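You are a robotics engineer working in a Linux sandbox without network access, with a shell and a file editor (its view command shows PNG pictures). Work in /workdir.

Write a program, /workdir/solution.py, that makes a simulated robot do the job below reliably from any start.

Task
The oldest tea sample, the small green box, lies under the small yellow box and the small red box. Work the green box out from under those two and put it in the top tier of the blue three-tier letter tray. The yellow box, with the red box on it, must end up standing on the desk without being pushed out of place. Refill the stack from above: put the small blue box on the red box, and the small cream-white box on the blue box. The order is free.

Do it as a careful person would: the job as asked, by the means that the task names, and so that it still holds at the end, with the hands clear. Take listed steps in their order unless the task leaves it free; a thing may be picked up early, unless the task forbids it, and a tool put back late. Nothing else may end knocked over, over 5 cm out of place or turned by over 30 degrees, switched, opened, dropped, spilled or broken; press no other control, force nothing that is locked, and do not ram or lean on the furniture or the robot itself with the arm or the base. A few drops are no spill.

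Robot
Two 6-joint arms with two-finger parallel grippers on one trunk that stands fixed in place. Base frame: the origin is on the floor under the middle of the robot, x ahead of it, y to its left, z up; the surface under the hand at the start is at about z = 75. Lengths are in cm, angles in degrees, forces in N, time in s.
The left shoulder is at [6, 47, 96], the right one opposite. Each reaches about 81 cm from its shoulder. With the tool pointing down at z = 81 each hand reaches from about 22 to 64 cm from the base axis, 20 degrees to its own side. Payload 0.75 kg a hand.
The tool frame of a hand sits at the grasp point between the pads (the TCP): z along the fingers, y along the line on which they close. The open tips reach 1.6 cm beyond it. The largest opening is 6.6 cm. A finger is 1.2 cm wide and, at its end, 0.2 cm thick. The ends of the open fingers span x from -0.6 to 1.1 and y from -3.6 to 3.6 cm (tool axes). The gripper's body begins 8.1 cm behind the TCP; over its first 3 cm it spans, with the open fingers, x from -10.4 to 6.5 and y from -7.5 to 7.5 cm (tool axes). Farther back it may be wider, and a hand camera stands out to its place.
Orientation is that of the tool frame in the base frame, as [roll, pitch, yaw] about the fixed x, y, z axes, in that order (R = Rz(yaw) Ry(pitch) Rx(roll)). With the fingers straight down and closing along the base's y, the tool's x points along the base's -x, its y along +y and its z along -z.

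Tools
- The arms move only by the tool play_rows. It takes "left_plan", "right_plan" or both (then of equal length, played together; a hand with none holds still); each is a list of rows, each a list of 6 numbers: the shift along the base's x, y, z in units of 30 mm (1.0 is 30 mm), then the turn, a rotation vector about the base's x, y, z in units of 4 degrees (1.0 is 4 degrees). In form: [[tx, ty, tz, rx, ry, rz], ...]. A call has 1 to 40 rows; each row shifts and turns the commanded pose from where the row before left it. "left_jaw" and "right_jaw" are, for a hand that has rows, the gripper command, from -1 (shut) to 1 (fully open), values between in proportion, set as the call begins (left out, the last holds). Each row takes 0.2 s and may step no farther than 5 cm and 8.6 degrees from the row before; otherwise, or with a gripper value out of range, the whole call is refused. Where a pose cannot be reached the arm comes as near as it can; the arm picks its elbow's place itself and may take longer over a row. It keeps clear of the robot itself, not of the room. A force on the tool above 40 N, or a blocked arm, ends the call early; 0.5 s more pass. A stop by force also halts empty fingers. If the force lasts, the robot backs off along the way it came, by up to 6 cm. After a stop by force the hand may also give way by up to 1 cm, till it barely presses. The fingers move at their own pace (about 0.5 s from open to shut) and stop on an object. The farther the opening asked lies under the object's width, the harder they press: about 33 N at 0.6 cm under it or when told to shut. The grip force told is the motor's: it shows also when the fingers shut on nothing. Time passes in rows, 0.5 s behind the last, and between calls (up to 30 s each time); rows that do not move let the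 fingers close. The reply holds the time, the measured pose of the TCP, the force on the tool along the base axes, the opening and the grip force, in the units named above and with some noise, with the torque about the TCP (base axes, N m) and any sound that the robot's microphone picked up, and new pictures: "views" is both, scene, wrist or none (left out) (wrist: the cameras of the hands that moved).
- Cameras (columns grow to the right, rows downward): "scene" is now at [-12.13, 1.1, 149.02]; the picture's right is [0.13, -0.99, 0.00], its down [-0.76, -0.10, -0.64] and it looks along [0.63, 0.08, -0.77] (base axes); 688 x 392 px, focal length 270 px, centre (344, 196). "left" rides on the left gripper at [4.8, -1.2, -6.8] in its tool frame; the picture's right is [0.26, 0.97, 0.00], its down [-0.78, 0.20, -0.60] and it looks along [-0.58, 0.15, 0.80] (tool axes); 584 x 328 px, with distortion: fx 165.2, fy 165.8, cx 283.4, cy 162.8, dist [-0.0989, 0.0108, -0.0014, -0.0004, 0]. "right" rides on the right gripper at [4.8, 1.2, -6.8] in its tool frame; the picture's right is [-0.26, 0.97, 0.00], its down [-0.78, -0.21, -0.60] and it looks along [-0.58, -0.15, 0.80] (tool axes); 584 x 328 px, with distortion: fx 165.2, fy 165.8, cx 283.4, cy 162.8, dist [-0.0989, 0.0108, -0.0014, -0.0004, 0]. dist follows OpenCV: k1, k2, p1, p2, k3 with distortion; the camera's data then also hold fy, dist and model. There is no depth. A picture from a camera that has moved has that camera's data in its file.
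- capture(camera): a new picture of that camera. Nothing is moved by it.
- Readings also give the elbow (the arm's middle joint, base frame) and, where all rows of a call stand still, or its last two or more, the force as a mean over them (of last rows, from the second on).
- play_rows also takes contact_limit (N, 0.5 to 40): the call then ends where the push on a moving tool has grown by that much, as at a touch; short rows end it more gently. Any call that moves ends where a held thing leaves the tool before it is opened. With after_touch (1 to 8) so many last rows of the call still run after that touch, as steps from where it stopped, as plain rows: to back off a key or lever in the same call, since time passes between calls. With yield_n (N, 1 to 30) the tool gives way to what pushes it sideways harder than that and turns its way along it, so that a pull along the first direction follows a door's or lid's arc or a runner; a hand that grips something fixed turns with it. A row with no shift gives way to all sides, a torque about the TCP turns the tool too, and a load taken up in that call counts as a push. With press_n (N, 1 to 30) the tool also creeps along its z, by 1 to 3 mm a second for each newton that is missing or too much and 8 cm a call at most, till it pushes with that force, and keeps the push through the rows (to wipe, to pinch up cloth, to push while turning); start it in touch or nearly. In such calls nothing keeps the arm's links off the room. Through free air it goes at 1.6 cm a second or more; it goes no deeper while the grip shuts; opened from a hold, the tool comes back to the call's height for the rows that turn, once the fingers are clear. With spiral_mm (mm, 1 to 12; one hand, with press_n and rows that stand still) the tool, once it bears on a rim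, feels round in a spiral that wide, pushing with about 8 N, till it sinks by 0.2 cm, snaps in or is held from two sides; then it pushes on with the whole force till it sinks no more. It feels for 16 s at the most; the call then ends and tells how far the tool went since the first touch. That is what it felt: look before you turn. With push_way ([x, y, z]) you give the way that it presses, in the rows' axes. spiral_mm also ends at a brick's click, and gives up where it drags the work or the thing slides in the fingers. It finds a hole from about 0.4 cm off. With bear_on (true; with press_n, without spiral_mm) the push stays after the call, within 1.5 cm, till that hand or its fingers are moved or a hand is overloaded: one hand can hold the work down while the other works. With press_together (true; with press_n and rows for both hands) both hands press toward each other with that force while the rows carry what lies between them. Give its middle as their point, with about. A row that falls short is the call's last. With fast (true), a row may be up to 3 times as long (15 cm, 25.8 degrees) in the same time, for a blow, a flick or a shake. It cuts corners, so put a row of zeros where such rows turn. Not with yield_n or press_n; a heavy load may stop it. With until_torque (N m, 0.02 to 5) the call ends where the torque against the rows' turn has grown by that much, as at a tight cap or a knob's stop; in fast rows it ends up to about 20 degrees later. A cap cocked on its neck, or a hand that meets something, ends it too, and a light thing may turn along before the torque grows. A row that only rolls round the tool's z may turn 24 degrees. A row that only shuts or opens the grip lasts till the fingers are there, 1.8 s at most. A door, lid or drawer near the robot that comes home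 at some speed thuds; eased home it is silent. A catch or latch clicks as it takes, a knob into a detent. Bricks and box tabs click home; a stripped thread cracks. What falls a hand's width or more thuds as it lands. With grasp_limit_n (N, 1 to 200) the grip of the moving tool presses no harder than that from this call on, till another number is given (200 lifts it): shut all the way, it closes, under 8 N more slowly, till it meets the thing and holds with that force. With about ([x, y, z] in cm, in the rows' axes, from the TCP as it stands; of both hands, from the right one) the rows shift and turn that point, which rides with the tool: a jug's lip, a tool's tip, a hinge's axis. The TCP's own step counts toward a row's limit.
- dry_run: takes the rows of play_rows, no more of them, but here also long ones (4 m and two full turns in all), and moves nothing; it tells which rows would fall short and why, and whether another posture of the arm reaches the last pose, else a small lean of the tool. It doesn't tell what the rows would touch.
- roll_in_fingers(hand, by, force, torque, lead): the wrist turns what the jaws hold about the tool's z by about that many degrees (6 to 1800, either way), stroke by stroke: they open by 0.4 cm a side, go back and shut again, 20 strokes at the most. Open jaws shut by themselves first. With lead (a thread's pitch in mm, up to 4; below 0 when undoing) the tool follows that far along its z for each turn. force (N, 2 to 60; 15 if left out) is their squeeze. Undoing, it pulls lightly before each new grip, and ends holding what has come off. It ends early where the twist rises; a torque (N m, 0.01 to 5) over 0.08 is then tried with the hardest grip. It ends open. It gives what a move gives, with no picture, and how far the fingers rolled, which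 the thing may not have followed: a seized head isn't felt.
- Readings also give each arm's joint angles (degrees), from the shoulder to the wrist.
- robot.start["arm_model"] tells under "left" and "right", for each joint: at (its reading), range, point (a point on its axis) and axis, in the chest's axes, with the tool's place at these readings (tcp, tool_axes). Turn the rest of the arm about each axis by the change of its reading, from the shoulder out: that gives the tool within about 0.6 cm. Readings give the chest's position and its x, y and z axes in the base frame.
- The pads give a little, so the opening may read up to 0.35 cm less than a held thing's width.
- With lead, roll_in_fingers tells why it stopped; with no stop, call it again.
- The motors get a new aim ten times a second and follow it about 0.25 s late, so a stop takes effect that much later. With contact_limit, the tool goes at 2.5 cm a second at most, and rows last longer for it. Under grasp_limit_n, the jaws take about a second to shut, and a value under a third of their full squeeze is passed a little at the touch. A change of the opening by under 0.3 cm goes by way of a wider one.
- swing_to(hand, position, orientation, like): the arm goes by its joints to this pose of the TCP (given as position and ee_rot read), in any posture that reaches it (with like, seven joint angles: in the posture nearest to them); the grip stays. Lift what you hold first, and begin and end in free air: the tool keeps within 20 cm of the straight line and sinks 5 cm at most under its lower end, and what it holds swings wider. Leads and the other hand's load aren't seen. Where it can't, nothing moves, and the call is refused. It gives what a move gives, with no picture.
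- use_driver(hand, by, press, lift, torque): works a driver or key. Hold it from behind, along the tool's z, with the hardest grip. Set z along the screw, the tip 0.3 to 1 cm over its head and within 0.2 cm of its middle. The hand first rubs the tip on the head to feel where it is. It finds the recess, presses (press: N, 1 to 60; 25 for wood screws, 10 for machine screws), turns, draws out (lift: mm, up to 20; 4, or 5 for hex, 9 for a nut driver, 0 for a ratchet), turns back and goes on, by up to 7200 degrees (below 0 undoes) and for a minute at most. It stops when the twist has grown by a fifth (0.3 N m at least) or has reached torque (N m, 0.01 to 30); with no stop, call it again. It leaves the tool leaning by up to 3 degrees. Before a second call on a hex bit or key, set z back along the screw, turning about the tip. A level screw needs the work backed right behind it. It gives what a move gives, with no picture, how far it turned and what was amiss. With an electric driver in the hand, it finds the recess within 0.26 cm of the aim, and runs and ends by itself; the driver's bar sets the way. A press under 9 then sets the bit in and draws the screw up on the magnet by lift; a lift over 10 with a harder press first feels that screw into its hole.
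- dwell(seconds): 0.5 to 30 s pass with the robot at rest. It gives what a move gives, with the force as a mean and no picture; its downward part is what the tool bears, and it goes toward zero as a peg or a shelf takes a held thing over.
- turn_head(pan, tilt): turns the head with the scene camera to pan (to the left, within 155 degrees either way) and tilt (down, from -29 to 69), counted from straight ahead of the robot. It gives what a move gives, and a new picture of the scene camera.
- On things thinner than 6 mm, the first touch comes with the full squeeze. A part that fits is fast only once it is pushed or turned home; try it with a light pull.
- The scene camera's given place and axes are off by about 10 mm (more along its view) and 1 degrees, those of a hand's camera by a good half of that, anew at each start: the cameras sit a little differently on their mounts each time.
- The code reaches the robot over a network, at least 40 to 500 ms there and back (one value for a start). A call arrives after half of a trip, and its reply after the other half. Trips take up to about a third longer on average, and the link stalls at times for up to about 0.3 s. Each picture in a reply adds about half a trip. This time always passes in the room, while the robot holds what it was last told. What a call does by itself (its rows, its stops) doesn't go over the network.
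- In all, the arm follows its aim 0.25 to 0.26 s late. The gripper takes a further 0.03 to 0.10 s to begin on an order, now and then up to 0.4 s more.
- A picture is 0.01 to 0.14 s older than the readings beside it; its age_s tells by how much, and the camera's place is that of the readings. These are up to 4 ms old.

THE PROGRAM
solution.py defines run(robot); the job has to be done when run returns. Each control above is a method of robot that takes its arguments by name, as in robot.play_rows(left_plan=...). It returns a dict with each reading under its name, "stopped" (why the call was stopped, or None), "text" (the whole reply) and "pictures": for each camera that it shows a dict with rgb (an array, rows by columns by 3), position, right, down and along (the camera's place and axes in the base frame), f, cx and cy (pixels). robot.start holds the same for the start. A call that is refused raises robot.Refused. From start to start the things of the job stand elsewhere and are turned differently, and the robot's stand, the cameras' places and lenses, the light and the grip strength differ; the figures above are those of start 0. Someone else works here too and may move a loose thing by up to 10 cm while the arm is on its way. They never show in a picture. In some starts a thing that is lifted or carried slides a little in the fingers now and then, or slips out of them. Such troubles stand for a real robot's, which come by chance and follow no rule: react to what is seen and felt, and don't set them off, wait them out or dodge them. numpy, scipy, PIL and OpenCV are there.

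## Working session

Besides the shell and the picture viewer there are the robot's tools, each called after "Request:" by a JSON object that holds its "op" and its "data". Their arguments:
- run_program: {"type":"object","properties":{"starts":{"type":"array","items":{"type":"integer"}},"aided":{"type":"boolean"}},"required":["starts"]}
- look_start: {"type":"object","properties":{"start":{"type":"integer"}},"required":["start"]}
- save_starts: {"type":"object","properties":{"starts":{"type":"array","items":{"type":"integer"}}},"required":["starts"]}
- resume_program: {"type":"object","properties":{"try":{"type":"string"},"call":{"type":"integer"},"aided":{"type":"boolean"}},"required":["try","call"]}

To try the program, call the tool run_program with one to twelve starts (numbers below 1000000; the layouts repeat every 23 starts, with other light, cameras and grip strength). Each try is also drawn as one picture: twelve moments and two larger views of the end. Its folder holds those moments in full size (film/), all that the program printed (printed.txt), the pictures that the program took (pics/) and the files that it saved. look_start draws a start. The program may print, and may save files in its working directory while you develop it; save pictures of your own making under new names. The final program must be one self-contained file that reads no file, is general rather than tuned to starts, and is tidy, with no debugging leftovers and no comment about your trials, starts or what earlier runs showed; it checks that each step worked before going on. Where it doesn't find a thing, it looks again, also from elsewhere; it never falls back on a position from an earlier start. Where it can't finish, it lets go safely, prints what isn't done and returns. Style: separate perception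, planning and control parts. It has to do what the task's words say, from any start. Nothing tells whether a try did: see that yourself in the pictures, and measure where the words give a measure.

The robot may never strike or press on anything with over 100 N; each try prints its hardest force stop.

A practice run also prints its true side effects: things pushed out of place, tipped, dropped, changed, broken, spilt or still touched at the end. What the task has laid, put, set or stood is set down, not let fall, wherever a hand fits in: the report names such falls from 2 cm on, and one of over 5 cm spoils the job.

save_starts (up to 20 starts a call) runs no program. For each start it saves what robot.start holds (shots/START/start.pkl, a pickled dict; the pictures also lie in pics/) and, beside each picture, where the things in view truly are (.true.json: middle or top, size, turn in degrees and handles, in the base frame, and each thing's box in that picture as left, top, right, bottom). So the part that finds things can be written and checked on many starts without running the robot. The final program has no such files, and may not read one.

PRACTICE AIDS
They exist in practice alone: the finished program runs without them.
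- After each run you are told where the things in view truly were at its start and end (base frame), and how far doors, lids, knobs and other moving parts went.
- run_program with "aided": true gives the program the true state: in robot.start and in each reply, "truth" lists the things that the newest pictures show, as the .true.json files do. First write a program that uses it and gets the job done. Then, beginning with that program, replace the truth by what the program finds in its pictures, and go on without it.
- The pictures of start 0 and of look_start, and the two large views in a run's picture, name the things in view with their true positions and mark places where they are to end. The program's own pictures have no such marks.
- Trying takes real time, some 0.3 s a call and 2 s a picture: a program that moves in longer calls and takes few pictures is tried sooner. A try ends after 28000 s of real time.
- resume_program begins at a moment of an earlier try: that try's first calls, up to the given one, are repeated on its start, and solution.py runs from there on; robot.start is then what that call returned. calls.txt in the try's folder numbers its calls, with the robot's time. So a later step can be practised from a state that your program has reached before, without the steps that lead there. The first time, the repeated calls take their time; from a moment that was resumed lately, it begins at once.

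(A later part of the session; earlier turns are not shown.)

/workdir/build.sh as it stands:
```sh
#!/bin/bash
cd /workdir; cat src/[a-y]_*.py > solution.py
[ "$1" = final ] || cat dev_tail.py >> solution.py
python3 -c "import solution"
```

```bash
cd /workdir; sed -n 1,330p src/b_perception.py
```

```text
# ======================================================================================
# Perception
# ======================================================================================

# Corners of a fingertip's outline as the hand's camera sees it: x, y beyond half the opening, z.
TIP_OUTLINE = np.array([[1.54, 1.29, -1.5], [0.9, 0.0, 1.6], [-0.12, 0.0, 1.6], [-1.1, 0.21, -1.5]])
# The part of the desk that is searched for things: from, to.
SEARCHED = np.array([[19.0, -30.0], [75.0, 35.0]])


def sample(image, pixels):
    """The image's values at the pixels (an array of at least two dimensions plus u, v)."""
    shape = pixels.shape[:-1] + image.shape[2:]
    if not pixels.size:
        return np.zeros(shape)
    flat = pixels.reshape(len(pixels), -1, 2).astype(np.float32)
    return cv2.remap(image, flat[..., 0], flat[..., 1], cv2.INTER_LINEAR).reshape(shape)


def colour_maps(image):
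    """For each colour of the job, how well each pixel fits it (0 to 1)."""
    hue, sat, value = cv2.split(cv2.cvtColor(image / 255, cv2.COLOR_RGB2HSV))

    def band(low, high, soft):
        return ramp(np.abs(wrap(hue - (low + high) / 2)) - (high - low) / 2, soft, -soft)

    wooden = (hue > 30) & (hue < 50) & (sat > 0.35) & (sat < 0.7) & (value > 0.3)
    wood, wood_value = (np.median(channel[wooden]) if wooden.any() else 0.55 for channel in (sat, value))
    lit = ramp(value, 0.06, 0.12)
    maps = {"red": band(-38, 16, 4) * ramp(sat, 0.14, 0.28) * lit,
            "green": band(60, 165, 5) * ramp(sat, 0.15, 0.28) * lit,
            "yellow": band(35, 60, 3) * ramp(sat, wood + 0.08, wood + 0.2) * lit,
            "blue": band(185, 220, 3) * ramp(sat, 0.12, 0.28) * lit,
            "tray": band(220, 250, 3) * ramp(sat, 0.22, 0.38) * lit,
            "dark": ramp(value * (1 + 2 * sat * band(15, 65, 5)), 0.6, 0.42) * ramp(value * sat, 0.16, 0.1),
            "finger": ramp(value / wood_value, 0.75, 0.5) * ramp(value * sat / wood_value, 0.38, 0.22)}
    tinted = np.max([maps["green"], maps["blue"], maps["tray"]], axis=0)
    maps["white"] = ramp(sat, 0.8 * wood, 0.55 * wood) * ramp(value, 0.25, 0.42) * (1 - tinted)
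    maps["grey"] = ramp(sat, 0.7 * wood, 0.45 * wood) * ramp(value, 0.15, 0.3)
    maps["shade"] = ramp(value, 0.36, 0.24)
    maps["glare"] = ramp(value, 0.75, 0.85) * ramp(sat, 0.3, 0.2)
    return {name: fit.astype(np.float32) for name, fit in maps.items()}


class Fingertips:
    """The outline of a hand's two fingertips, in the tool frame."""
    colour = "finger"

    def __init__(self, opening, pose=np.eye(4)):
        self.opening, self.pose = opening, pose

    def at(self, pose):
        return Fingertips(self.opening, pose)

    def hides(self, eye, points):
        return np.zeros(len(points), bool)

    def edges(self, eye):
        found = []
        for side, (start, end) in itertools.product((-1, 1), itertools.pairwise(TIP_OUTLINE)):
            start, end, middle = ((point + (0, self.opening / 2, 0)) * (1, side, 1)
                                  for point in (start, end, np.array([0.3, 0.5, 0.0])))
            along = (end - start) / np.linalg.norm(end - start)
            outward = np.cross(along, start - eye)
            outward *= np.sign(outward @ (start - middle)) / np.linalg.norm(outward)
            found += [(point, along, outward) for point in np.linspace(start, end, 12)[1:-1]]
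        return tuple(np.array(found).transpose(1, 0, 2))


class PlateFront(Thing):
    """The front edges of the robot's own plate: a landmark that every camera can see."""

    def edges(self, eye):
        points, along, outward = super().edges(eye)
        front = (points[:, 0] > self.place[0]) & (np.abs(along[:, 1]) > 0.9)
        return points[front], along[front], outward[front]


class View:
    """One picture, with its lens and what is derived from its pixels."""

    def __init__(self, picture):
        self.image = cv2.GaussianBlur(picture["rgb"].astype(np.float32), (0, 0), 0.6)
        self.size = np.array(self.image.shape[1::-1])
        self.focal = np.array([picture["f"], picture.get("fy", picture["f"])])
        self.centre = np.array([picture["cx"], picture["cy"]])
        self.dist = np.array(picture.get("dist", np.zeros(5)), float)
        axes = np.array([picture["right"], picture["down"], picture["along"]]).T
        self.stated = frame(picture["position"], Rotation.from_matrix(axes).as_matrix())
        self.pure = colour_maps(self.image)
        # Labels, glare and deep shade take a box's colour away, so grey counts by half.
        self.colours = {name: fit if name in ("white", "dark", "finger") else np.maximum(fit, self.pure["grey"] / 2)
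                        for name, fit in self.pure.items()}
        self.gradient = [cv2.Sobel(self.image, cv2.CV_32F, *order) / 8 for order in ((1, 0), (0, 1))]
        self.free_depth = np.full(self.image.shape[:2], 1e3, np.float32)

    def pixels(self, local):
        """Projects points given in the camera's own frame."""
        depth = np.maximum(local[..., 2], 0.05)
        x, y = (np.clip(local[..., axis] / depth, -4, 4) for axis in (0, 1))
        k1, k2, p1, p2, k3 = self.dist
        r2 = x * x + y * y
        gain = 1 + r2 * (k1 + r2 * (k2 + r2 * k3))
        bent = np.stack([x * gain + 2 * p1 * x * y + p2 * (r2 + 2 * x * x),
                         y * gain + 2 * p2 * x * y + p1 * (r2 + 2 * y * y)], -1)
        return bent * self.focal + self.centre

    def project(self, camera, points):
        return self.pixels(apply(inverse(camera), points))

    def mask(self, mount, corners):
        """Notes where, and from what depth on, a convex body on the hand blocks the view."""
        local = apply(inverse(mount), corners)
        depth = np.full_like(self.free_depth, 1e3)
        hull = cv2.convexHull(np.round(self.pixels(local)).astype(np.int32))
        cv2.fillConvexPoly(depth, hull, float(local[:, 2].mean()))
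        self.free_depth = np.minimum(self.free_depth, cv2.erode(depth, np.ones((7, 7))))

    def mask_hand(self, mount, opening, boxes=()):
        """Notes anew where the fingers, and the boxes in them, block the view."""
        self.free_depth[:] = 1e3
        for side, sections in itertools.product((-1, 1), itertools.pairwise(FINGER)):
            self.mask(mount, np.array([(x, side * (opening / 2 + y), z) for z, *span in sections
                                       for x in span[:2] for y in span[2:]]))
        for box in boxes:
            self.mask(mount, box.corners())

    def shows(self, camera, points, blockers):
        """Which of the points lie in the picture with nothing known in front of them."""
        local = apply(inverse(camera), points)
        pixels = self.pixels(local)
        shown = (local[:, 2] > 1) & (pixels > 3).all(1) & (pixels < self.size - 4).all(1)
        shown &= sample(self.free_depth, pixels[:, None])[:, 0] > local[:, 2]
        for thing in blockers:
            shown &= ~thing.hides(camera[:3, 3], points)
        return shown

    def extent(self, camera, thing, blockers):
        """How many pixels across the part of the thing would be that such a picture shows."""
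        middle, half = thing.parts[0]
        points = apply(thing.pose, middle + shell(half, half.min() / 1.5))
        pixels = self.project(camera, points[self.shows(camera, points, blockers)])
        return np.sqrt(cv2.contourArea(cv2.convexHull(pixels.astype(np.float32)))) if len(pixels) > 2 else 0.0

    def outline(self, camera, things, blockers):
        """How many sample points of the things' common outline such a picture would show."""
        tracker = Tracker(self, Guess(camera, np.zeros(6), camera[:3, 3]), things, STANDING, blockers)
        return np.linalg.norm(tracker.edges(np.zeros(12))[3], axis=1).sum()


@dataclass
class Guess:
    """A pose as expected: how far it may be off (shift, turn), and the point it would turn about."""
    pose: np.ndarray
    sigma: np.ndarray
    pivot: np.ndarray
    slack: float = 1.0      # how many times wider the sigmas are than is truly expected

    def motion(self, step):
        return twist(step * self.sigma, self.pivot)


STANDING = Guess(np.eye(4), np.zeros(6), np.zeros(3))      # of things whose place is beyond doubt


def spread(shift, turn):
    return np.repeat([shift, turn], 3).astype(float)


def planar(shift, turn):
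    return np.array([shift, shift, 0, 0, 0, turn], float)


@dataclass(eq=False)
class Match:
    """Edges of a group of things, paired with edges in a picture."""
    points: np.ndarray      # on the things, as they were expected to lie
    pixels: np.ndarray
    normals: np.ndarray
    weights: np.ndarray
    group: Guess
    state: np.ndarray       # errors of the camera and of the group, in units of their sigmas
    support: float = 0.0    # share of the outline in view that the picture bears out
    seen: float = 0.0       # length of outline borne out, in sample points
    traced: float = 0.0     # share of all edges in view, inner ones too, that lie on edges of the picture
    missing: tuple = ()     # colours of the things that should show but don't
    doubt: np.ndarray = None

    @property
    def surprise(self):
        return np.linalg.norm(self.state * np.repeat([1, self.group.slack], 6))

    @property
    def good(self):
        """The more a match differs from what was expected, the more outline must bear it out."""
        return self.support > 0.55 and self.seen > 9 and self.surprise < 2.7 + self.support * self.seen / 10

    @property
    def merit(self):
        return self.support ** 2 * self.seen / (1 + (self.surprise / 8) ** 2)

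    @property
    def motion(self):
        """What takes the group from where it was believed to where it is seen."""
        return self.group.motion(self.state[6:]) @ self.group.pose


class Tracker:
    """Fits the edges of a rigid group of things to one picture."""

    def __init__(self, view, camera, things, group, blockers=()):
        self.view, self.camera, self.things, self.group = view, camera, things, group
        self.blockers = list(blockers)
        self.random = np.random.default_rng(0)

    def edges(self, state, in_view=True):
        """The camera relative to the unmoved group, and the edge points that it would see."""
        camera = self.camera.motion(state[:6]) @ self.camera.pose
        back = inverse(self.group.motion(state[6:]))
        camera, blockers = back @ camera, [thing.moved(back) for thing in self.blockers]
        found = [thing.edges(camera[:3, 3]) for thing in self.things]
        colours = np.repeat([thing.colour for thing in self.things], [len(own[0]) for own in found])
        points, along, outward = (np.concatenate(column) for column in zip(*found))
        if in_view:
            keep = self.view.shows(camera, points, self.things + blockers)
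        else:
            keep = ~np.any([t.hides(camera[:3, 3], points) for t in self.things + blockers], axis=0)
            local = apply(inverse(camera), points)
            keep &= (local[:, 2] > 1) & (abs(self.view.pixels(local) - self.view.size / 2)
                                         < self.view.size / 2 + 30).all(1)
        for thing in self.things:
            keep &= (colours == thing.colour) | ~thing.hides(camera[:3, 3], points - 0.2 * outward)
        return camera, points[keep], along[keep], outward[keep], colours[keep]

    def project_many(self, states, points):
        eye, group = states[:, :6] * self.camera.sigma, states[:, 6:] * self.group.sigma
        moved = (points - self.group.pivot) @ rot(group[:, 3:]).transpose(0, 2, 1)
        moved += (self.group.pivot + group[:, :3] - eye[:, :3] - self.camera.pivot)[:, None]
        return self.view.pixels(apply(inverse(self.camera.pose),
                                      moved @ rot(eye[:, 3:]) + self.camera.pivot))

    def search(self, widths=(1.3, 1.0, 0.7, 0.5, 0.35, 0.25), count=700):
        """Cross-entropy search for the state whose outline best encloses the things' colours."""
        mean, cover, best = np.zeros(12), np.eye(12) * 1.5, 0.0
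        for width in widths:
            camera, points, _, outward, colours = self.edges(mean, in_view=False)
            outline = np.flatnonzero(outward.any(1))
            if len(outline) < 6:
                return mean, 0.0
            outline = outline[::1 + len(outline) // 70]
            points, outward, colours = points[outline], outward[outline], colours[outline]
            depths = apply(inverse(camera), points)[:, 2]
            reach = max(1.3, width * self.view.focal[0] / np.median(depths))
            offsets = outward * (reach * depths / self.view.focal[0])[:, None]
            known = (self.view.free_depth > depths.min()).astype(np.float32)
            states = self.random.multivariate_normal(mean, cover, count, method="cholesky")
            scores = -0.004 * (states ** 2).sum(1)
            for colour in sorted(set(colours)):
                own = colours == colour
                blurred = cv2.GaussianBlur(self.view.colours[colour], (0, 0), reach / 2)
                inner, outer = (sample(np.dstack([blurred, known]),
                                       self.project_many(states, points[own] + sign * offsets[own]))
                                for sign in (-1, 1))
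                contrast = (inner[..., 0] - outer[..., 0]) * inner[..., 1] * outer[..., 1]
                scores += contrast.sum(1) / len(points)
            elite = np.argsort(-scores)[:count // 16]
            mean, best = states[elite].mean(0), scores[elite[0]]
            cover = 1.3 * np.cov(states[elite].T) + 0.08 * cover
        return mean, best

    def pair(self, state, reach):
        """Pairs each edge point with the likeliest edge across it in the picture."""
        camera, points, along, outward, colours = self.edges(state)
        if len(points) < 8:
            return None
        view = self.view
        pixels = view.project(camera, points)
        tangents = view.project(camera, points + 0.02 * along) - pixels
        lengths = np.linalg.norm(tangents, axis=1)
        tangents /= lengths[:, None] + 1e-9
        normals = tangents[:, ::-1] * (1, -1)
        flip = ((view.project(camera, points + 0.02 * outward) - pixels) * normals).sum(1) < 0
        normals[flip] *= -1
        offsets = np.arange(-8, 8.01, 0.25)
        line = pixels[:, None] + offsets[:, None] * normals[:, None]
        across = sum(sample(view.gradient[axis], line + side * tangents[:, None]) * normals[:, None, [axis]]
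                     for axis in (0, 1) for side in (-1, 0, 1))
        strength = np.linalg.norm(across, axis=-1) / 3
        peaks = (strength >= np.roll(strength, 1, 1)) & (strength >= np.roll(strength, -1, 1))
        outline = outward.any(1)
        inner, outer = np.zeros((2,) + strength.shape)
        for colour in set(colours):
            own = colours == colour
            inner[own], outer[own] = (sample(view.colours[colour], line[own] + side * normals[own, None])
                                      for side in (-2, 2))
        fits = np.where(outline[:, None], (0.15 + 0.85 * inner) * (1 - 0.6 * outer), 0.4)
        merit = peaks * fits * strength / (strength + 12)
        chosen = np.arange(len(points)), (merit * np.exp(-0.5 * (offsets / reach) ** 2)).argmax(1)
        density = np.minimum(1, lengths / 0.02 / 3)
        match = Match(points, line[chosen], normals, merit[chosen] * density, self.group, state)

        def beside(name, side):
            return sample(view.pure[name], (pixels + 2.5 * side * normals)[:, None])[:, 0] > 0.5

        slack = np.maximum(1.3, 0.12 * view.focal[0] / apply(inverse(camera), points)[:, 2])
        sharp = (np.abs(offsets[chosen[1]]) <= slack) & (strength[chosen] > 5 + 10 * ramp(outer[chosen], 0.5, 0.9))
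        good = sharp & (inner[chosen] > 0.3)
        lengths = density * np.linalg.norm(outward, axis=1)
        match.seen = lengths @ good
        match.traced = density @ sharp / density.sum()
        shaded = min(lengths @ (sharp & ~good & beside("shade", -1)), 0.6 * match.seen)
        dazzled = min(lengths @ (~good & beside("glare", -1) & beside("glare", 1)), 0.6 * match.seen)
        match.support = (match.seen + shaded) / max(lengths.sum() - dazzled, 1)
        for colour in sorted(set(colours)):
            own = lengths * (colours == colour)
            if own.sum() > 8 and max(own @ good, own @ beside(colour, -1)) < 0.2 * own.sum():
                match.missing += (colour,)
        return match

    def track(self, state=None):
        """The group's match in the picture, or None where too little of it is in view."""
        if state is None:
            state, _ = self.search()
        for reach in (4.0, 3.0, 2.2, 1.6, 1.3, 1.2):
            match = self.pair(state, reach)
            if match is None:
                return None
            state = adjust(self.view, self.camera, [match], state, reach / 2.5)[0]
```

```bash
cd /workdir; sed -n 331,600p src/b_perception.py
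```

```text
        return self.pair(state, 1.2)


def adjust(view, camera, matches, state, tolerance=0.6):
    """Robust least squares for the camera's error and that of each matched group.

    Returns these errors, in units of their sigmas, and their covariance."""
    def misses(match, state):
        relative = inverse(match.group.motion(state[6:])) @ camera.motion(state[:6]) @ camera.pose
        return ((view.project(relative, match.points) - match.pixels) * match.normals).sum(1)

    state = state.copy()
    for _ in range(4):
        normal, slope = np.eye(len(state)), state.copy()
        for index, match in enumerate(matches):
            own = np.r_[0:6, 6 + 6 * index:12 + 6 * index]
            miss = misses(match, state[own])
            jacobian = np.array([misses(match, state[own] + 1e-4 * step) - miss
                                 for step in np.eye(12)]).T / 1e-4
            weights = 2 * match.weights / (1 + (miss / (1.5 * tolerance)) ** 2)
            normal[np.ix_(own, own)] += jacobian.T @ (jacobian * weights[:, None])
            slope[own] += jacobian.T @ (weights * miss)
        state -= np.linalg.solve(normal, slope)
    return state, np.linalg.inv(normal)


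def fuse(view, camera, matches):
    """Settles all matches of a picture together, and takes out of the dict any that doesn't go with
    the rest. Returns the camera's error and its doubt."""
    state = np.zeros(6 + 6 * len(matches))
    for tolerance in (30, 5, 1.5, 0.6):
        state, cover = adjust(view, camera, matches.values(), state, tolerance)
    errors, sigmas = state[6:].reshape(-1, 6), np.sqrt(np.diag(cover)).reshape(-1, 6)
    strains = np.linalg.norm(errors, axis=1)
    if (strains > 3.5).any():
        del matches[list(matches)[strains.argmax()]]
        return fuse(view, camera, matches)
    for match, own, sigma in zip(matches.values(), errors, sigmas[1:]):
        match.state, match.doubt = np.r_[state[:6], own], sigma * match.group.sigma
    return camera.motion(state[:6]), sigmas[0] * camera.sigma


def best_match(matches, bias=1.2):
    """The best of the good matches; a later one has to be clearly better than the first."""
    matches = [match for match in matches if match and match.good]
    return max(matches, key=lambda match: match.merit * (bias if match is matches[0] else 1), default=None)


def calibrate(view, mount, opening):
    """The camera's true place on its hand, from where the fingertips show; None if they don't."""
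    camera = Guess(mount, spread(0.6, 0.55), mount[:3, 3])
    tracker = Tracker(view, camera, [Fingertips(opening)], STANDING)
    best = max(filter(None, (tracker.track() for _ in range(3))), key=lambda match: match.seen, default=None)
    return camera.motion(best.state[:6]) @ mount if best and best.support > 0.87 else None


def likely_places(view, camera, things, support):
    """Where on the support the picture shows patches of the things' colours, of about their size."""
    height = support.top
    grid = np.stack(np.meshgrid(*(np.arange(*span, 0.5) for span in SEARCHED.T), [height]), -1)[:, :, 0]
    towards = camera[:3, 3] - np.r_[SEARCHED.mean(0), height]
    score = 1.0
    for thing in things:
        eye = thing.place + towards
        points = thing.edges(eye)[0]
        points = points[~np.any([other.hides(eye, points) for other in things], axis=0)]
        local = apply(inverse(camera), grid + points.mean(0) - things[0].foot)
        fit = sample(view.pure[thing.colour], view.pixels(local)) * (local[..., 2] > 1)
        size = 2 * thing.parts[0][1][:2].min()
        score = score * np.maximum(cv2.GaussianBlur(fit, (0, 0), size / 2)
                                   - 0.7 * cv2.GaussianBlur(fit, (0, 0), size * 1.5), 0)
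    score *= support.distance(grid - 0.1 * UP) < 0
    peaks = (score == cv2.dilate(score, np.ones((7, 7)))) & (score > 0.04 ** len(things))
    return grid[peaks][np.argsort(-score[peaks])[:5]]


def locate(view, camera, things, support, blockers):
    """Searches the top of the support for a group of things, and yields a fit for each likely pose."""
    first = things[0]
    foot, sigma = level(first.foot, heading(first.pose)), planar(1 + first.parts[0][1][:2].min() / 4, 15)
    for place in likely_places(view, camera.pose, things, support):
        for yaw in range(0, first.period, 45):
            guess = Guess(level(place, yaw) @ inverse(foot), sigma, place)
            yield Tracker(view, camera, [thing.moved(guess.pose) for thing in things], guess, blockers).track()


def refit_load(view, camera, boxes, blockers=()):
    """The boxes in a hand as the picture shows them: they may have slid down between the pads, or
    swung about them. All poses are in that hand's tool frame."""
    slides = [(drop, 0, np.zeros(12)) for drop in (0, 0.5, 1, 1.5, 2, -1)]
    widest = 75 if len(boxes) == 1 else 15
    swings = [(drop, swing, state) for swing in sorted(range(-widest, widest + 1, 15), key=abs)
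              for drop, state in ((0.6, np.zeros(12)), (0.6, None), (1.8, None))]
    best, best_merit = boxes, 0
    for drop, swing, state in slides + swings:
        slide = Guess(twist(np.r_[-drop * boxes[0].pose[:3, 2], 0, swing, 0], PINCH),
                      np.array([0.5, 0.1, 0.5, 1, 6, 1]), PINCH)
        match = Tracker(view, camera, [box.moved(slide.pose) for box in boxes], slide, blockers).track(state)
        if not (match and match.good):
            continue
        fitted = [box.moved(match.motion) for box in boxes]
        swung = np.linalg.norm(rotvec(match.motion[:3, :3]))
        merit = match.support * match.traced ** 2 * match.seen ** 0.25 / (1 + swung / 300)
        if merit > best_merit and fitted[0].distance(TIP * UP) < 1:
            best, best_merit = fitted, merit
            if swung < 5 and match.support > 0.87 and match.traced > 0.78:
                break
    return best


class World:
    """What is known of the things that stand on the desk, by colour."""

    def __init__(self):
        self.fixed = [PLATE]    # what is in the way but isn't looked for
        self.things = {}
        self.groups = []        # colours of the things that stand together, from the bottom up
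        self.lost = set()       # colours of the things that weren't seen where they are believed to be

    def __getitem__(self, colour):
        return self.things[colour]

    def add(self, thing, on=None):
        self.things[thing.colour] = thing
        if on:
            self.group_of(on).append(thing.colour)
        else:
            self.groups.append([thing.colour])

    def add_pile(self, colours, pose, doubt):
        """Adds boxes that stand squarely on one another, the lowest at that pose."""
        for tier, colour in enumerate(colours):
            self.add(tea_box(colour, shifted(pose, 2 * BOX[2] * tier * UP), doubt), colours[0] if tier else None)

    def remove(self, colour):
        self.group_of(colour).remove(colour)
        self.groups = [group for group in self.groups if group]
        return self.things.pop(colour)

    def single_out(self, colour):
        """Lets a box be looked for and followed on its own, apart from its group."""
        self.add(self.remove(colour))

    def having(self, thing):
        """The world as it would be with that thing moved there."""
        world = copy.deepcopy(self)
        world.things[thing.colour] = thing
        return world

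    def group_of(self, colour):
        return next(group for group in self.groups if colour in group)

    def above(self, colour):
        """The colours of the boxes that stand on that one, from the bottom up."""
        group = self.group_of(colour)
        return group[group.index(colour) + 1:]

    def under(self, colour):
        """The colour of the thing that bears a box's middle; None for the desk."""
        below = self[colour].foot - 0.2 * UP
        return next((thing.colour for thing in self.placed(colour) if thing.distance(below) < 0), None)

    def landing(self, place):
        """The highest level on which a box that falls from there may come to rest."""
        return max(thing.top for thing in [DESKTOP] + self.placed()
                   if thing is DESKTOP or thing.top < place[2] and thing.distance(np.r_[place[:2], thing.top]) < 5)

    def could_stand(self, thing):
        """Whether that thing would be borne by something at its place, and not lie within another."""
        others = [DESKTOP] + self.obstacles(thing.colour)
        return (any(other.distance(thing.foot - 0.2 * UP) < 0 for other in others)
                and all(other.distance(thing.place) > 1 for other in self.placed(thing.colour)))

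    def regroup(self):
        """Groups the boxes anew by what they are seen to stand on."""
        found = sorted(self.placed(), key=lambda thing: thing.place[2])
        for thing in found:
            base = self.under(thing.colour)
            self.add(self.remove(thing.colour), None if base == "tray" else base)

    def placed(self, *colours):
        """The things whose place is known, but for those named."""
        return [thing for colour, thing in self.things.items() if colour not in self.lost.union(colours)]

    def obstacles(self, *colours):
        """All that a hand must keep clear of, but for the things named."""
        return self.fixed + [thing for colour, thing in self.things.items() if colour not in colours]

    def visibility(self, view, camera, colour):
        """How well a thing could be made out from there, up to about 7: by its face and its group's outline."""
        blockers, group = [PLATE] + self.placed(), [self[member] for member in self.group_of(colour)]
        return min(50, view.extent(camera, self[colour], blockers), 2 * view.outline(camera, group, blockers)) ** 0.5

    def tracks(self, view, camera, group, blockers, slack):
        """Fits of a group about where it is believed to be, if enough of it should be in view."""
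        things = [self[colour] for colour in group]
        guess = Guess(np.eye(4), slack * planar(*things[0].doubt), things[0].place, slack)
        tracker = Tracker(view, camera, things, guess, blockers)
        if len(tracker.edges(np.zeros(12))[1]) >= 12:
            yield tracker.track()
            if slack > 1:
                yield tracker.track(np.zeros(12))

    def turned(self, view, camera, colour, blockers):
        """A clear fit of a box given a quarter turn, if any: from afar, its length passes for its width."""
        box = self[colour]
        guess = Guess(twist(np.r_[0, 0, 0, 90 * UP], box.place), planar(1.0, 6.0), box.place)
        match = Tracker(view, camera, [box.moved(guess.pose)], guess, blockers).track()
        return match if match and match.support > 0.8 and match.seen > 15 else None

    def seek(self, view, camera, group, blockers):
        """Fits of a group anywhere on the desk, or on top of something that it can have fallen on."""
        things = [self[colour] for colour in group]
        tops = [thing for thing in self.placed(*group) if not self.above(thing.colour)]
        for support in [DESKTOP] + tops:
            if support.top < things[0].foot[2] + 1:
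                yield from locate(view, camera, things, support, blockers)

    def fit_singly(self, view, camera, colours, hands):
        """Updates each of these boxes apart from its group, where enough of it shows."""
        for colour in colours:
            if match := best_match(self.tracks(view, camera, [colour], [PLATE, *self.placed(colour), *hands], 1.5)):
                self.things[colour] = self[colour].moved(match.motion)

    def observe(self, view, camera, hands=(), sought=()):
        """Updates the things from one picture. The sought ones may be anywhere.

        Returns the colours seen, the camera's error and the doubt that is left about it."""
        plate = Tracker(view, camera, [PlateFront("dark", PLATE.pose, PLATE.parts)],
                        Guess(np.eye(4), planar(0.2, 0.2), PLATE.place), [*self.placed(), *hands]).track()
        found = {(): plate} if plate and plate.good else {}
        groups = {tuple(group): [PLATE, *self.placed(*group), *hands] for group in self.groups}
        for group, blockers in groups.items():
            if group[0] not in self.lost and (match := best_match(self.tracks(view, camera, group, blockers, 1))):
                found[group] = match
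        # What is seen beyond doubt tells where the camera is, which helps with the rest.
        firm = {group: match for group, match in found.items() if match.support >= 0.8}
        weak = {group: match for group, match in found.items() if group not in firm}
        motion, doubt = fuse(view, camera, firm)
        known = Guess(motion @ camera.pose, np.maximum(doubt, camera.sigma / 3), camera.pivot)
        found = {group: match for group, match in firm.items() if not group}
        for group, blockers in groups.items():
            lost, wanted = group[0] in self.lost, set(group) & set(sought)
            if lost and not wanted:
                continue
            match = firm.get(group) or best_match([weak.get(group), *self.tracks(view, known, group, blockers, 2.5)])
            if len(group) == 1 and group != ("tray",) and (not match or match.support < 0.9):
                match = best_match([match, self.turned(view, known, group[0], blockers)], bias=1.3)
            in_view = view.shows(known.pose, self[group[-1]].corners(), blockers).all()
            if lost or (wanted and in_view and (not match or match.support < 0.75)):
                fits = [fit for fit in (match, *self.seek(view, known, group, blockers))
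                        if fit and self.could_stand(self[group[0]].moved(fit.motion))]
                match = best_match(fits, bias=1.5 if match in fits and not lost else 1)
            if match:
                found[group] = match
        motion, doubt = fuse(view, camera, found)
        for group, match in found.items():
            away = np.linalg.norm(match.group.pivot[:2] - camera.pose[:2, 3]) + camera.pose[2, 3] - DESK
            self.lost -= set(group)
            for colour in group:
                self.things[colour] = self[colour].moved(match.motion)
                self[colour].doubt = (max(*match.doubt[:2], 0.2 + 0.008 * away),
                                      max(match.doubt[5], 1 + 0.03 * away))
        seen = {colour: match for group, match in found.items() for colour in group if colour not in match.missing}
        return seen, motion, doubt
```

```bash
cd /workdir; ./build.sh; awk 'length>120' solution.py | head
```

```text
                if v and (k in ('stopped', 'heard') or 'out of reach' in k): print('  !! #%d' % s.n, k[:12], str(v)[:170])
        print('  #%d t%.0f %s n%d to %s miss %s %s F%s w%.2f %s %s' % (self.robot.n, r['time_s'], self.side[0], len(poses), _desc(poses[-1]), d[:3], d[3:].round(1), self.force.round(0), self.opening, "", _why[0])); _why[0] = ''
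    print('  #%d jaw %s %.1f -> w%.2f moved %s F%s' % (self.robot.n, self.side[0], opening, self.opening, difference(p, self.pose), self.force.round(0)), self.robot.last[self.side + '_gripper_force'])
    LOG.append(dict(picture=view.picture, camera=camera, blockers=blockers, sought=sought, before=before, after=copy.deepcopy(self), motion=out[1], seen=list(out[0]), depth=view.free_depth.astype('f2'), n=_JOB[0].robot.n,
                    held=[b.moved(out[1] @ a.pose) for a in _JOB[0].arms for b in a.load if np.allclose(a.pose[:3, 3], camera.pivot)], hand=[(a.pose, a.mount, a.opening) for a in _JOB[0].arms if np.allclose(a.pose[:3, 3], camera.pivot)]))
    print('LOOK %d #%d' % (len(LOG) - 1, _JOB[0].robot.n), difference(frame(camera.pivot), out[1] @ frame(camera.pivot)), ' '.join('%s[s%.2f n%d %.1f %.1f %.0f]' % (g[0], out[0][g[0]].support, out[0][g[0]].seen, *self[g[0]].place[:2], heading(self[g[0]].pose)) for g in self.groups if g[0] in out[0]), 'cpu %.1f' % (time.process_time() - t0))
for _n in [n for n, f in vars(Job).items() if callable(f) and n not in ('__init__', 'hands', 'look', 'overlook', 'travel', 'park', 'sight', 'next_step', 'obstacles', 'stands_right', 'refuge', 'mind_hold', 'lies_clear', 'face_front', 'attempt', 'goal_of', 'aside', 'release', 'line_up', 'looks_at', 'let_go') and not isinstance(f, staticmethod)]:
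```

Request:
{"op": "run_program", "data": {"starts": [139,140,141,142,143,144,145,146,147,148,149,150]}}

```text
start 139: the program ran to its end; ended at 328 s after 154 calls; force stops 0; side effects: none; picture: runs/034_start139/film.png
truly, at the start (base frame, cm): tea sample box middle [32.0, 5.8, 77.2], turned -90.0 degrees; out-tray stack upper tier top [65.0, 2.5, 97.0], turned -90.0 degrees; tea sample box middle [40.9, -6.6, 77.2], turned 52.0 degrees; tea sample box middle [32.0, 5.8, 86.2], turned -90.0 degrees; tea sample box middle [24.1, -8.7, 77.2], turned -69.0 degrees; tea sample box middle [32.0, 5.8, 81.7], turned -90.0 degrees; tied bundle of flat boxes middle [42.5, 36.0, 82.5], turned -86.0 degrees; flat gift box middle [43.4, 34.5, 77.8], turned -94.0 degrees; flat gift box middle [42.4, 35.3, 76.2], turned -90.0 degrees; flat gift box middle [43.4, 36.1, 77.0], turned -87.0 degrees
truly, at the end (base frame, cm): tea sample box middle [66.3, -0.4, 99.2], turned -50.0 degrees; out-tray stack upper tier top [65.0, 2.5, 97.0], turned -90.0 degrees; tea sample box middle [32.0, 5.7, 86.2], turned 92.0 degrees; tea sample box middle [32.0, 5.7, 81.7], turned -89.0 degrees; tea sample box middle [32.3, 5.7, 90.7], turned 92.0 degrees; tied bundle of flat boxes middle [42.5, 36.0, 82.5], turned -86.0 degrees; flat gift box middle [43.4, 34.5, 77.8], turned -94.0 degrees; flat gift box middle [43.4, 36.1, 77.0], turned -87.0 degrees; flat gift box middle [42.4, 35.3, 76.2], turned -90.0 degrees; flat gift box middle [42.5, 35.6, 75.4], turned -90.0 degrees; tea sample box middle [32.0, 5.7, 77.2], turned -89.0 degrees
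pair [-0.18 -0.18] [-0.14 -0.12]

start 140: the program ran to its end; ended at 349 s after 141 calls; force stops 0; side effects: none; picture: runs/034_start140/film.png
truly, at the start (base frame, cm): tea sample box middle [32.0, 0.8, 77.2], turned -90.0 degrees; out-tray stack upper tier top [65.0, -2.5, 97.0], turned -90.0 degrees; tea sample box middle [29.0, -11.6, 77.2], turned 169.0 degrees; tea sample box middle [32.0, 0.8, 86.2], turned -90.0 degrees; tea sample box middle [31.7, -22.3, 77.3], turned -159.0 degrees; tea sample box middle [32.0, 0.8, 81.7], turned -90.0 degrees; tied bundle of flat boxes middle [42.5, 31.0, 82.5], turned -86.0 degrees; flat gift box middle [43.4, 29.6, 77.8], turned -94.0 degrees; flat gift box middle [42.4, 30.3, 76.2], turned -90.0 degrees; red ledger middle [65.0, -2.0, 87.4], turned -90.0 degrees; flat gift box middle [43.4, 31.1, 77.0], turned -87.0 degrees; out-tray stack middle [65.0, -2.5, 88.3], turned -90.0 degrees; flat gift box middle [42.5, 30.6, 75.4], turned -90.0 degrees
truly, at the end (base frame, cm): tea sample box middle [62.0, -9.3, 99.2], turned -80.0 degrees; out-tray stack upper tier top [65.0, -2.5, 97.0], turned -90.0 degrees; tea sample box middle [32.1, 0.9, 86.2], turned 89.0 degrees; tea sample box middle [31.9, 0.8, 81.7], turned -91.0 degrees; tea sample box middle [32.1, 0.9, 90.7], turned 88.0 degrees; tied bundle of flat boxes middle [42.5, 31.0, 82.5], turned -86.0 degrees; flat gift box middle [43.4, 29.6, 77.8], turned -94.0 degrees; flat gift box middle [43.4, 31.1, 77.0], turned -87.0 degrees; flat gift box middle [42.4, 30.3, 76.2], turned -90.0 degrees; flat gift box middle [42.5, 30.6, 75.4], turned -90.0 degrees; tea sample box middle [31.9, 0.9, 77.2], turned -90.0 degrees
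pair [-0.51 -0.07] [-0.18 -0.15]

start 141: the program ran to its end; ended at 359 s after 148 calls; force stops 0; side effects: none; picture: runs/034_start141/film.png
truly, at the start (base frame, cm): tea sample box middle [32.0, 5.8, 77.2], turned -90.0 degrees; out-tray stack upper tier top [65.0, 2.5, 97.0], turned -90.0 degrees; tea sample box middle [44.5, -4.5, 77.2], turned 69.0 degrees; tea sample box middle [32.0, 5.8, 86.2], turned -90.0 degrees; tea sample box middle [26.2, -18.3, 77.3], turned -75.0 degrees; tea sample box middle [32.0, 5.8, 81.7], turned -90.0 degrees; tied bundle of flat boxes middle [42.5, 36.0, 82.5], turned -86.0 degrees; flat gift box middle [43.4, 34.5, 77.8], turned -94.0 degrees; flat gift box middle [42.4, 35.3, 76.2], turned -90.0 degrees; flat gift box middle [43.4, 36.1, 77.0], turned -87.0 degrees; flat gift box middle [42.5, 35.6, 75.4], turned -90.0 degrees
truly, at the end (base frame, cm): tea sample box middle [62.6, -3.2, 99.2], turned -60.0 degrees; out-tray stack upper tier top [65.0, 2.5, 97.0], turned -90.0 degrees; tea sample box middle [32.1, 5.8, 86.2], turned 88.0 degrees; tea sample box middle [32.1, 5.8, 81.7], turned -90.0 degrees; tea sample box middle [32.1, 5.7, 90.7], turned 87.0 degrees; tied bundle of flat boxes middle [42.5, 36.0, 82.5], turned -86.0 degrees; flat gift box middle [43.4, 34.5, 77.8], turned -94.0 degrees; flat gift box middle [43.4, 36.1, 77.0], turned -87.0 degrees; flat gift box middle [42.4, 35.3, 76.2], turned -90.0 degrees; flat gift box middle [42.5, 35.6, 75.4], turned -90.0 degrees; tea sample box middle [32.0, 5.7, 77.2], turned -90.0 degrees
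the right camera does not show its fingertips clearly
pair [-0.11 -0.09] [-0.08 -0.07]

start 142: the program ran to its end; ended at 336 s after 156 calls; force stops 0; side effects: none; picture: runs/034_start142/film.png
truly, at the start (base frame, cm): tea sample box middle [32.0, 5.8, 77.2], turned -90.0 degrees; out-tray stack upper tier top [65.0, 2.5, 97.0], turned -90.0 degrees; tea sample box middle [46.4, -11.2, 77.2], turned 44.0 degrees; tea sample box middle [32.0, 5.8, 86.2], turned -90.0 degrees; tea sample box middle [31.6, -10.1, 77.2], turned -176.0 degrees; tea sample box middle [32.0, 5.8, 81.7], turned -90.0 degrees; tied bundle of flat boxes middle [42.5, 36.0, 82.5], turned -86.0 degrees; flat gift box middle [43.4, 34.5, 77.8], turned -94.0 degrees; flat gift box middle [42.4, 35.3, 76.2], turned -90.0 degrees; red ledger middle [65.0, 3.0, 87.4], turned -90.0 degrees; flat gift box middle [43.4, 36.1, 77.0], turned -87.0 degrees; out-tray stack middle [65.0, 2.5, 88.3], turned -90.0 degrees
truly, at the end (base frame, cm): tea sample box middle [61.4, -4.2, 99.2], turned -60.0 degrees; out-tray stack upper tier top [65.0, 2.5, 97.0], turned -90.0 degrees; tea sample box middle [31.9, 5.5, 86.2], turned 91.0 degrees; tea sample box middle [32.0, 5.7, 81.7], turned -89.0 degrees; tea sample box middle [32.0, 5.3, 90.7], turned 89.0 degrees; tied bundle of flat boxes middle [42.5, 36.0, 82.5], turned -86.0 degrees; flat gift box middle [43.4, 34.5, 77.8], turned -94.0 degrees; flat gift box middle [43.4, 36.1, 77.0], turned -87.0 degrees; flat gift box middle [42.4, 35.3, 76.2], turned -90.0 degrees; flat gift box middle [42.5, 35.6, 75.4], turned -90.0 degrees; tea sample box middle [32.1, 5.6, 77.2], turned -89.0 degrees
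pair [-0.   -0.08] [ 0.03 -0.05]
the blue box is not seen where it was

start 143: the program ran to its end; ended at 368 s after 158 calls; force stops 0; side effects: none; picture: runs/034_start143/film.png
truly, at the start (base frame, cm): tea sample box middle [32.0, 0.8, 77.2], turned -90.0 degrees; out-tray stack upper tier top [65.0, -2.5, 97.0], turned -90.0 degrees; tea sample box middle [47.5, -4.5, 77.2], turned 8.0 degrees; tea sample box middle [32.0, 0.8, 86.2], turned -90.0 degrees; tea sample box middle [22.6, -16.2, 77.2], turned 72.0 degrees; tea sample box middle [32.0, 0.8, 81.7], turned -90.0 degrees; tied bundle of flat boxes middle [42.5, 31.0, 82.5], turned -86.0 degrees; flat gift box middle [43.4, 29.6, 77.8], turned -94.0 degrees; flat gift box middle [42.4, 30.3, 76.2], turned -90.0 degrees; flat gift box middle [43.4, 31.1, 77.0], turned -87.0 degrees; flat gift box middle [42.5, 30.6, 75.4], turned -90.0 degrees
truly, at the end (base frame, cm): tea sample box middle [63.3, -7.3, 99.2], turned -61.0 degrees; out-tray stack upper tier top [65.0, -2.5, 97.0], turned -90.0 degrees; tea sample box middle [31.8, 0.7, 86.2], turned 90.0 degrees; tea sample box middle [31.9, 0.8, 81.7], turned -90.0 degrees; tea sample box middle [31.8, 0.9, 90.7], turned -89.0 degrees; tied bundle of flat boxes middle [42.5, 31.0, 82.5], turned -86.0 degrees; flat gift box middle [43.4, 29.6, 77.8], turned -94.0 degrees; flat gift box middle [43.4, 31.1, 77.0], turned -87.0 degrees; flat gift box middle [42.4, 30.3, 76.2], turned -90.0 degrees; flat gift box middle [42.5, 30.6, 75.4], turned -90.0 degrees; tea sample box middle [31.9, 0.9, 77.2], turned -90.0 degrees
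pair [-0.01 -0.11] [ 0.   -0.17]
the white box is not seen where it was

start 144: the program ran to its end; ended at 299 s after 138 calls; force stops 0; side effects: none; picture: runs/034_start144/film.png
truly, at the start (base frame, cm): tea sample box middle [32.0, 5.8, 77.2], turned -90.0 degrees; out-tray stack upper tier top [65.0, 2.5, 97.0], turned -90.0 degrees; tea sample box middle [36.7, -9.2, 77.2], turned -76.0 degrees; tea sample box middle [32.0, 5.8, 86.2], turned -90.0 degrees; tea sample box middle [25.9, -14.0, 77.2], turned 126.0 degrees; tea sample box middle [32.0, 5.8, 81.7], turned -90.0 degrees; tied bundle of flat boxes middle [42.5, 36.0, 82.5], turned -86.0 degrees; red ledger middle [65.0, 3.0, 87.4], turned -90.0 degrees; out-tray stack middle [65.0, 2.5, 88.3], turned -90.0 degrees; flat gift box middle [43.4, 34.5, 77.8], turned -94.0 degrees
truly, at the end (base frame, cm): tea sample box middle [62.3, -3.0, 99.2], turned -50.0 degrees; out-tray stack upper tier top [65.0, 2.5, 97.0], turned -90.0 degrees; tea sample box middle [32.0, 5.9, 86.2], turned -92.0 degrees; tea sample box middle [32.0, 5.9, 81.7], turned -90.0 degrees; tea sample box middle [32.0, 6.2, 90.7], turned -92.0 degrees; tied bundle of flat boxes middle [42.5, 36.0, 82.5], turned -86.0 degrees; flat gift box middle [43.4, 34.5, 77.8], turned -94.0 degrees; flat gift box middle [43.4, 36.1, 77.0], turned -87.0 degrees; flat gift box middle [42.4, 35.3, 76.2], turned -90.0 degrees; flat gift box middle [42.5, 35.6, 75.4], turned -90.0 degrees; tea sample box middle [32.1, 5.8, 77.2], turned -90.0 degrees
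pair [0.02 0.02] [0.06 0.05]

start 145: the program ran to its end; ended at 351 s after 157 calls; force stops 0; side effects: none; picture: runs/034_start145/film.png
truly, at the start (base frame, cm): tea sample box middle [32.0, 5.8, 77.2], turned -90.0 degrees; out-tray stack upper tier top [65.0, 2.5, 97.0], turned -90.0 degrees; tea sample box middle [44.0, 0.0, 77.2], turned 0.0 degrees; tea sample box middle [32.0, 5.8, 86.2], turned -90.0 degrees; tea sample box middle [23.3, -7.6, 77.2], turned 137.0 degrees; tea sample box middle [32.0, 5.8, 81.7], turned -90.0 degrees; tied bundle of flat boxes middle [42.5, 36.0, 82.5], turned -86.0 degrees; flat gift box middle [43.4, 34.6, 77.8], turned -94.0 degrees; flat gift box middle [42.4, 35.3, 76.2], turned -90.0 degrees; flat gift box middle [43.4, 36.1, 77.0], turned -87.0 degrees
truly, at the end (base frame, cm): tea sample box middle [62.2, -3.2, 99.2], turned -50.0 degrees; out-tray stack upper tier top [65.0, 2.5, 97.0], turned -90.0 degrees; tea sample box middle [32.4, 5.8, 86.2], turned -88.0 degrees; tea sample box middle [32.2, 5.6, 81.7], turned -89.0 degrees; tea sample box middle [32.3, 5.7, 90.7], turned -88.0 degrees; tied bundle of flat boxes middle [42.5, 36.0, 82.5], turned -86.0 degrees; flat gift box middle [43.4, 34.6, 77.8], turned -94.0 degrees; flat gift box middle [43.4, 36.1, 77.0], turned -87.0 degrees; flat gift box middle [42.4, 35.3, 76.2], turned -90.0 degrees; flat gift box middle [42.5, 35.6, 75.4], turned -90.0 degrees; tea sample box middle [32.1, 5.6, 77.2], turned -89.0 degrees
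pair [ 0.12 -0.16] [ 0.12 -0.18]

start 146: the program ran to its end; ended at 388 s after 155 calls; force stops 0; side effects: none; picture: runs/034_start146/film.png
truly, at the start (base frame, cm): tea sample box middle [32.0, 5.8, 77.2], turned -90.0 degrees; out-tray stack upper tier top [65.0, 2.5, 97.0], turned -90.0 degrees; tea sample box middle [35.7, -14.1, 77.2], turned -44.0 degrees; tea sample box middle [32.0, 5.8, 86.2], turned -90.0 degrees; tea sample box middle [23.9, -8.8, 77.2], turned -39.0 degrees; tea sample box middle [32.0, 5.8, 81.7], turned -90.0 degrees; tied bundle of flat boxes middle [42.5, 36.0, 82.5], turned -86.0 degrees; flat gift box middle [43.4, 34.5, 77.8], turned -94.0 degrees; flat gift box middle [42.4, 35.3, 76.2], turned -90.0 degrees; red ledger middle [65.0, 3.0, 87.4], turned -90.0 degrees; flat gift box middle [43.4, 36.1, 77.0], turned -87.0 degrees
truly, at the end (base frame, cm): tea sample box middle [62.2, -3.2, 99.2], turned -50.0 degrees; out-tray stack upper tier top [65.0, 2.5, 97.0], turned -90.0 degrees; tea sample box middle [31.9, 5.8, 86.2], turned -90.0 degrees; tea sample box middle [32.1, 5.7, 81.7], turned -90.0 degrees; tea sample box middle [31.8, 5.8, 90.7], turned 90.0 degrees; tied bundle of flat boxes middle [42.5, 36.0, 82.5], turned -86.0 degrees; flat gift box middle [43.4, 34.5, 77.8], turned -94.0 degrees; flat gift box middle [43.4, 36.1, 77.0], turned -87.0 degrees; flat gift box middle [42.4, 35.3, 76.2], turned -90.0 degrees; flat gift box middle [42.5, 35.6, 75.4], turned -90.0 degrees; tea sample box middle [32.0, 5.7, 77.2], turned -90.0 degrees
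pair [ 0.07 -0.1 ] [ 0.03 -0.09]
the blue box is not seen where it was

start 147: the program ran to its end; ended at 372 s after 169 calls; force stops 0; side effects: none; picture: runs/034_start147/film.png
truly, at the start (base frame, cm): tea sample box middle [32.0, 0.8, 77.2], turned -90.0 degrees; out-tray stack upper tier top [65.0, -2.5, 97.0], turned -90.0 degrees; tea sample box middle [42.3, -17.9, 77.2], turned -52.0 degrees; tea sample box middle [32.0, 0.8, 86.2], turned -90.0 degrees; tea sample box middle [22.6, -12.5, 77.2], turned 157.0 degrees; tea sample box middle [32.0, 0.8, 81.7], turned -90.0 degrees; tied bundle of flat boxes middle [42.5, 31.0, 82.5], turned -86.0 degrees; red ledger middle [65.0, -2.0, 87.4], turned -90.0 degrees; out-tray stack middle [65.0, -2.5, 88.3], turned -90.0 degrees; flat gift box middle [43.4, 29.5, 77.8], turned -94.0 degrees
truly, at the end (base frame, cm): tea sample box middle [63.5, -7.3, 99.2], turned -59.0 degrees; out-tray stack upper tier top [65.0, -2.5, 97.0], turned -90.0 degrees; tea sample box middle [32.0, 0.8, 86.2], turned -90.0 degrees; tea sample box middle [32.0, 0.8, 81.7], turned -90.0 degrees; tea sample box middle [32.0, 1.1, 90.7], turned 91.0 degrees; tied bundle of flat boxes middle [42.5, 31.0, 82.5], turned -86.0 degrees; flat gift box middle [43.4, 29.5, 77.8], turned -94.0 degrees; flat gift box middle [43.4, 31.1, 77.0], turned -87.0 degrees; flat gift box middle [42.4, 30.3, 76.2], turned -90.0 degrees; flat gift box middle [42.5, 30.6, 75.4], turned -90.0 degrees; tea sample box middle [31.9, 0.7, 77.2], turned -90.0 degrees
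pair [-0.01 -0.12] [-0.  -0.1]
the blue box is not seen where it was

start 148: the program ran to its end; ended at 361 s after 161 calls; force stops 1, the hardest at 40 N; side effects: none; picture: runs/034_start148/film.png
truly, at the start (base frame, cm): tea sample box middle [32.0, 5.8, 77.2], turned -90.0 degrees; out-tray stack upper tier top [65.0, 2.5, 97.0], turned -90.0 degrees; tea sample box middle [40.6, -8.9, 77.2], turned -169.0 degrees; tea sample box middle [32.0, 5.8, 86.2], turned -90.0 degrees; tea sample box middle [23.5, -5.8, 77.2], turned 156.0 degrees; tea sample box middle [32.0, 5.8, 81.7], turned -90.0 degrees; tied bundle of flat boxes middle [42.5, 36.0, 82.5], turned -86.0 degrees; flat gift box middle [43.4, 34.5, 77.8], turned -94.0 degrees; red ledger middle [65.0, 3.0, 87.4], turned -90.0 degrees; out-tray stack middle [65.0, 2.5, 88.3], turned -90.0 degrees
truly, at the end (base frame, cm): tea sample box middle [66.1, -0.4, 99.2], turned -49.0 degrees; out-tray stack upper tier top [65.0, 2.5, 97.0], turned -90.0 degrees; tea sample box middle [31.9, 6.5, 86.2], turned 89.0 degrees; tea sample box middle [32.0, 6.3, 81.7], turned -91.0 degrees; tea sample box middle [31.8, 6.3, 90.7], turned -91.0 degrees; tied bundle of flat boxes middle [42.5, 36.0, 82.5], turned -86.0 degrees; flat gift box middle [43.4, 34.5, 77.8], turned -94.0 degrees; flat gift box middle [43.4, 36.1, 77.0], turned -87.0 degrees; flat gift box middle [42.4, 35.3, 76.2], turned -90.0 degrees; flat gift box middle [42.5, 35.6, 75.4], turned -90.0 degrees; tea sample box middle [32.0, 6.1, 77.2], turned -90.0 degrees
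pair [0.01 0.21] [0.07 0.35]

start 149: the program ran to its end; ended at 379 s after 189 calls; force stops 0; side effects: none; picture: runs/034_start149/film.png
truly, at the start (base frame, cm): tea sample box middle [32.0, 5.8, 77.2], turned -90.0 degrees; out-tray stack upper tier top [65.0, 2.5, 97.0], turned -90.0 degrees; tea sample box middle [50.0, -18.1, 77.3], turned 72.0 degrees; tea sample box middle [32.0, 5.8, 86.2], turned -90.0 degrees; tea sample box middle [38.0, -3.6, 77.2], turned -22.0 degrees; tea sample box middle [32.0, 5.8, 81.7], turned -90.0 degrees; tied bundle of flat boxes middle [42.5, 36.0, 82.5], turned -86.0 degrees; red ledger middle [65.0, 3.0, 87.4], turned -90.0 degrees; out-tray stack middle [65.0, 2.5, 88.3], turned -90.0 degrees; flat gift box middle [43.4, 34.6, 77.8], turned -94.0 degrees
truly, at the end (base frame, cm): tea sample box middle [60.9, -4.3, 99.2], turned -61.0 degrees; out-tray stack upper tier top [65.0, 2.5, 97.0], turned -90.0 degrees; tea sample box middle [32.2, 6.1, 86.2], turned 89.0 degrees; tea sample box middle [32.2, 5.9, 81.7], turned -92.0 degrees; tea sample box middle [32.1, 6.1, 90.7], turned -91.0 degrees; tied bundle of flat boxes middle [42.5, 36.0, 82.5], turned -86.0 degrees; flat gift box middle [43.4, 34.6, 77.8], turned -94.0 degrees; flat gift box middle [43.4, 36.1, 77.0], turned -87.0 degrees; flat gift box middle [42.4, 35.3, 76.2], turned -90.0 degrees; flat gift box middle [42.5, 35.6, 75.4], turned -90.0 degrees; tea sample box middle [32.2, 5.9, 77.2], turned -91.0 degrees
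the yellow box slid in the fingers
pair [ 0.06 -0.07] [ 0.09 -0.05]

start 150: the program ran to its end; ended at 352 s after 150 calls; force stops 0; side effects: none; picture: runs/034_start150/film.png
truly, at the start (base frame, cm): tea sample box middle [32.0, 0.8, 77.2], turned -90.0 degrees; out-tray stack upper tier top [65.0, -2.5, 97.0], turned -90.0 degrees; tea sample box middle [41.6, -9.3, 77.2], turned -47.0 degrees; tea sample box middle [32.0, 0.8, 86.2], turned -90.0 degrees; tea sample box middle [24.3, -15.9, 77.2], turned 163.0 degrees; tea sample box middle [32.0, 0.8, 81.7], turned -90.0 degrees; tied bundle of flat boxes middle [42.5, 31.0, 82.5], turned -86.0 degrees; flat gift box middle [43.4, 29.5, 77.8], turned -94.0 degrees; flat gift box middle [42.4, 30.3, 76.2], turned -90.0 degrees; flat gift box middle [43.4, 31.1, 77.0], turned -87.0 degrees; flat gift box middle [42.5, 30.6, 75.4], turned -90.0 degrees; out-tray stack middle [65.0, -2.5, 88.3], turned -90.0 degrees; red ledger middle [65.0, -2.0, 87.4], turned -90.0 degrees
truly, at the end (base frame, cm): tea sample box middle [63.6, -8.5, 99.2], turned -70.0 degrees; out-tray stack upper tier top [65.0, -2.5, 97.0], turned -90.0 degrees; tea sample box middle [32.0, 0.7, 86.2], turned -89.0 degrees; tea sample box middle [32.0, 0.7, 81.7], turned -90.0 degrees; tea sample box middle [32.2, 0.8, 90.7], turned -90.0 degrees; tied bundle of flat boxes middle [42.5, 31.0, 82.5], turned -86.0 degrees; flat gift box middle [43.4, 29.5, 77.8], turned -94.0 degrees; flat gift box middle [43.4, 31.1, 77.0], turned -87.0 degrees; flat gift box middle [42.4, 30.3, 76.2], turned -90.0 degrees; flat gift box middle [42.5, 30.6, 75.4], turned -90.0 degrees; tea sample box middle [32.0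, 0.8, 77.2], turned -90.0 degrees
pair [ 0.03 -0.12] [ 0.02 -0.17]
the blue box is not seen where it was
```

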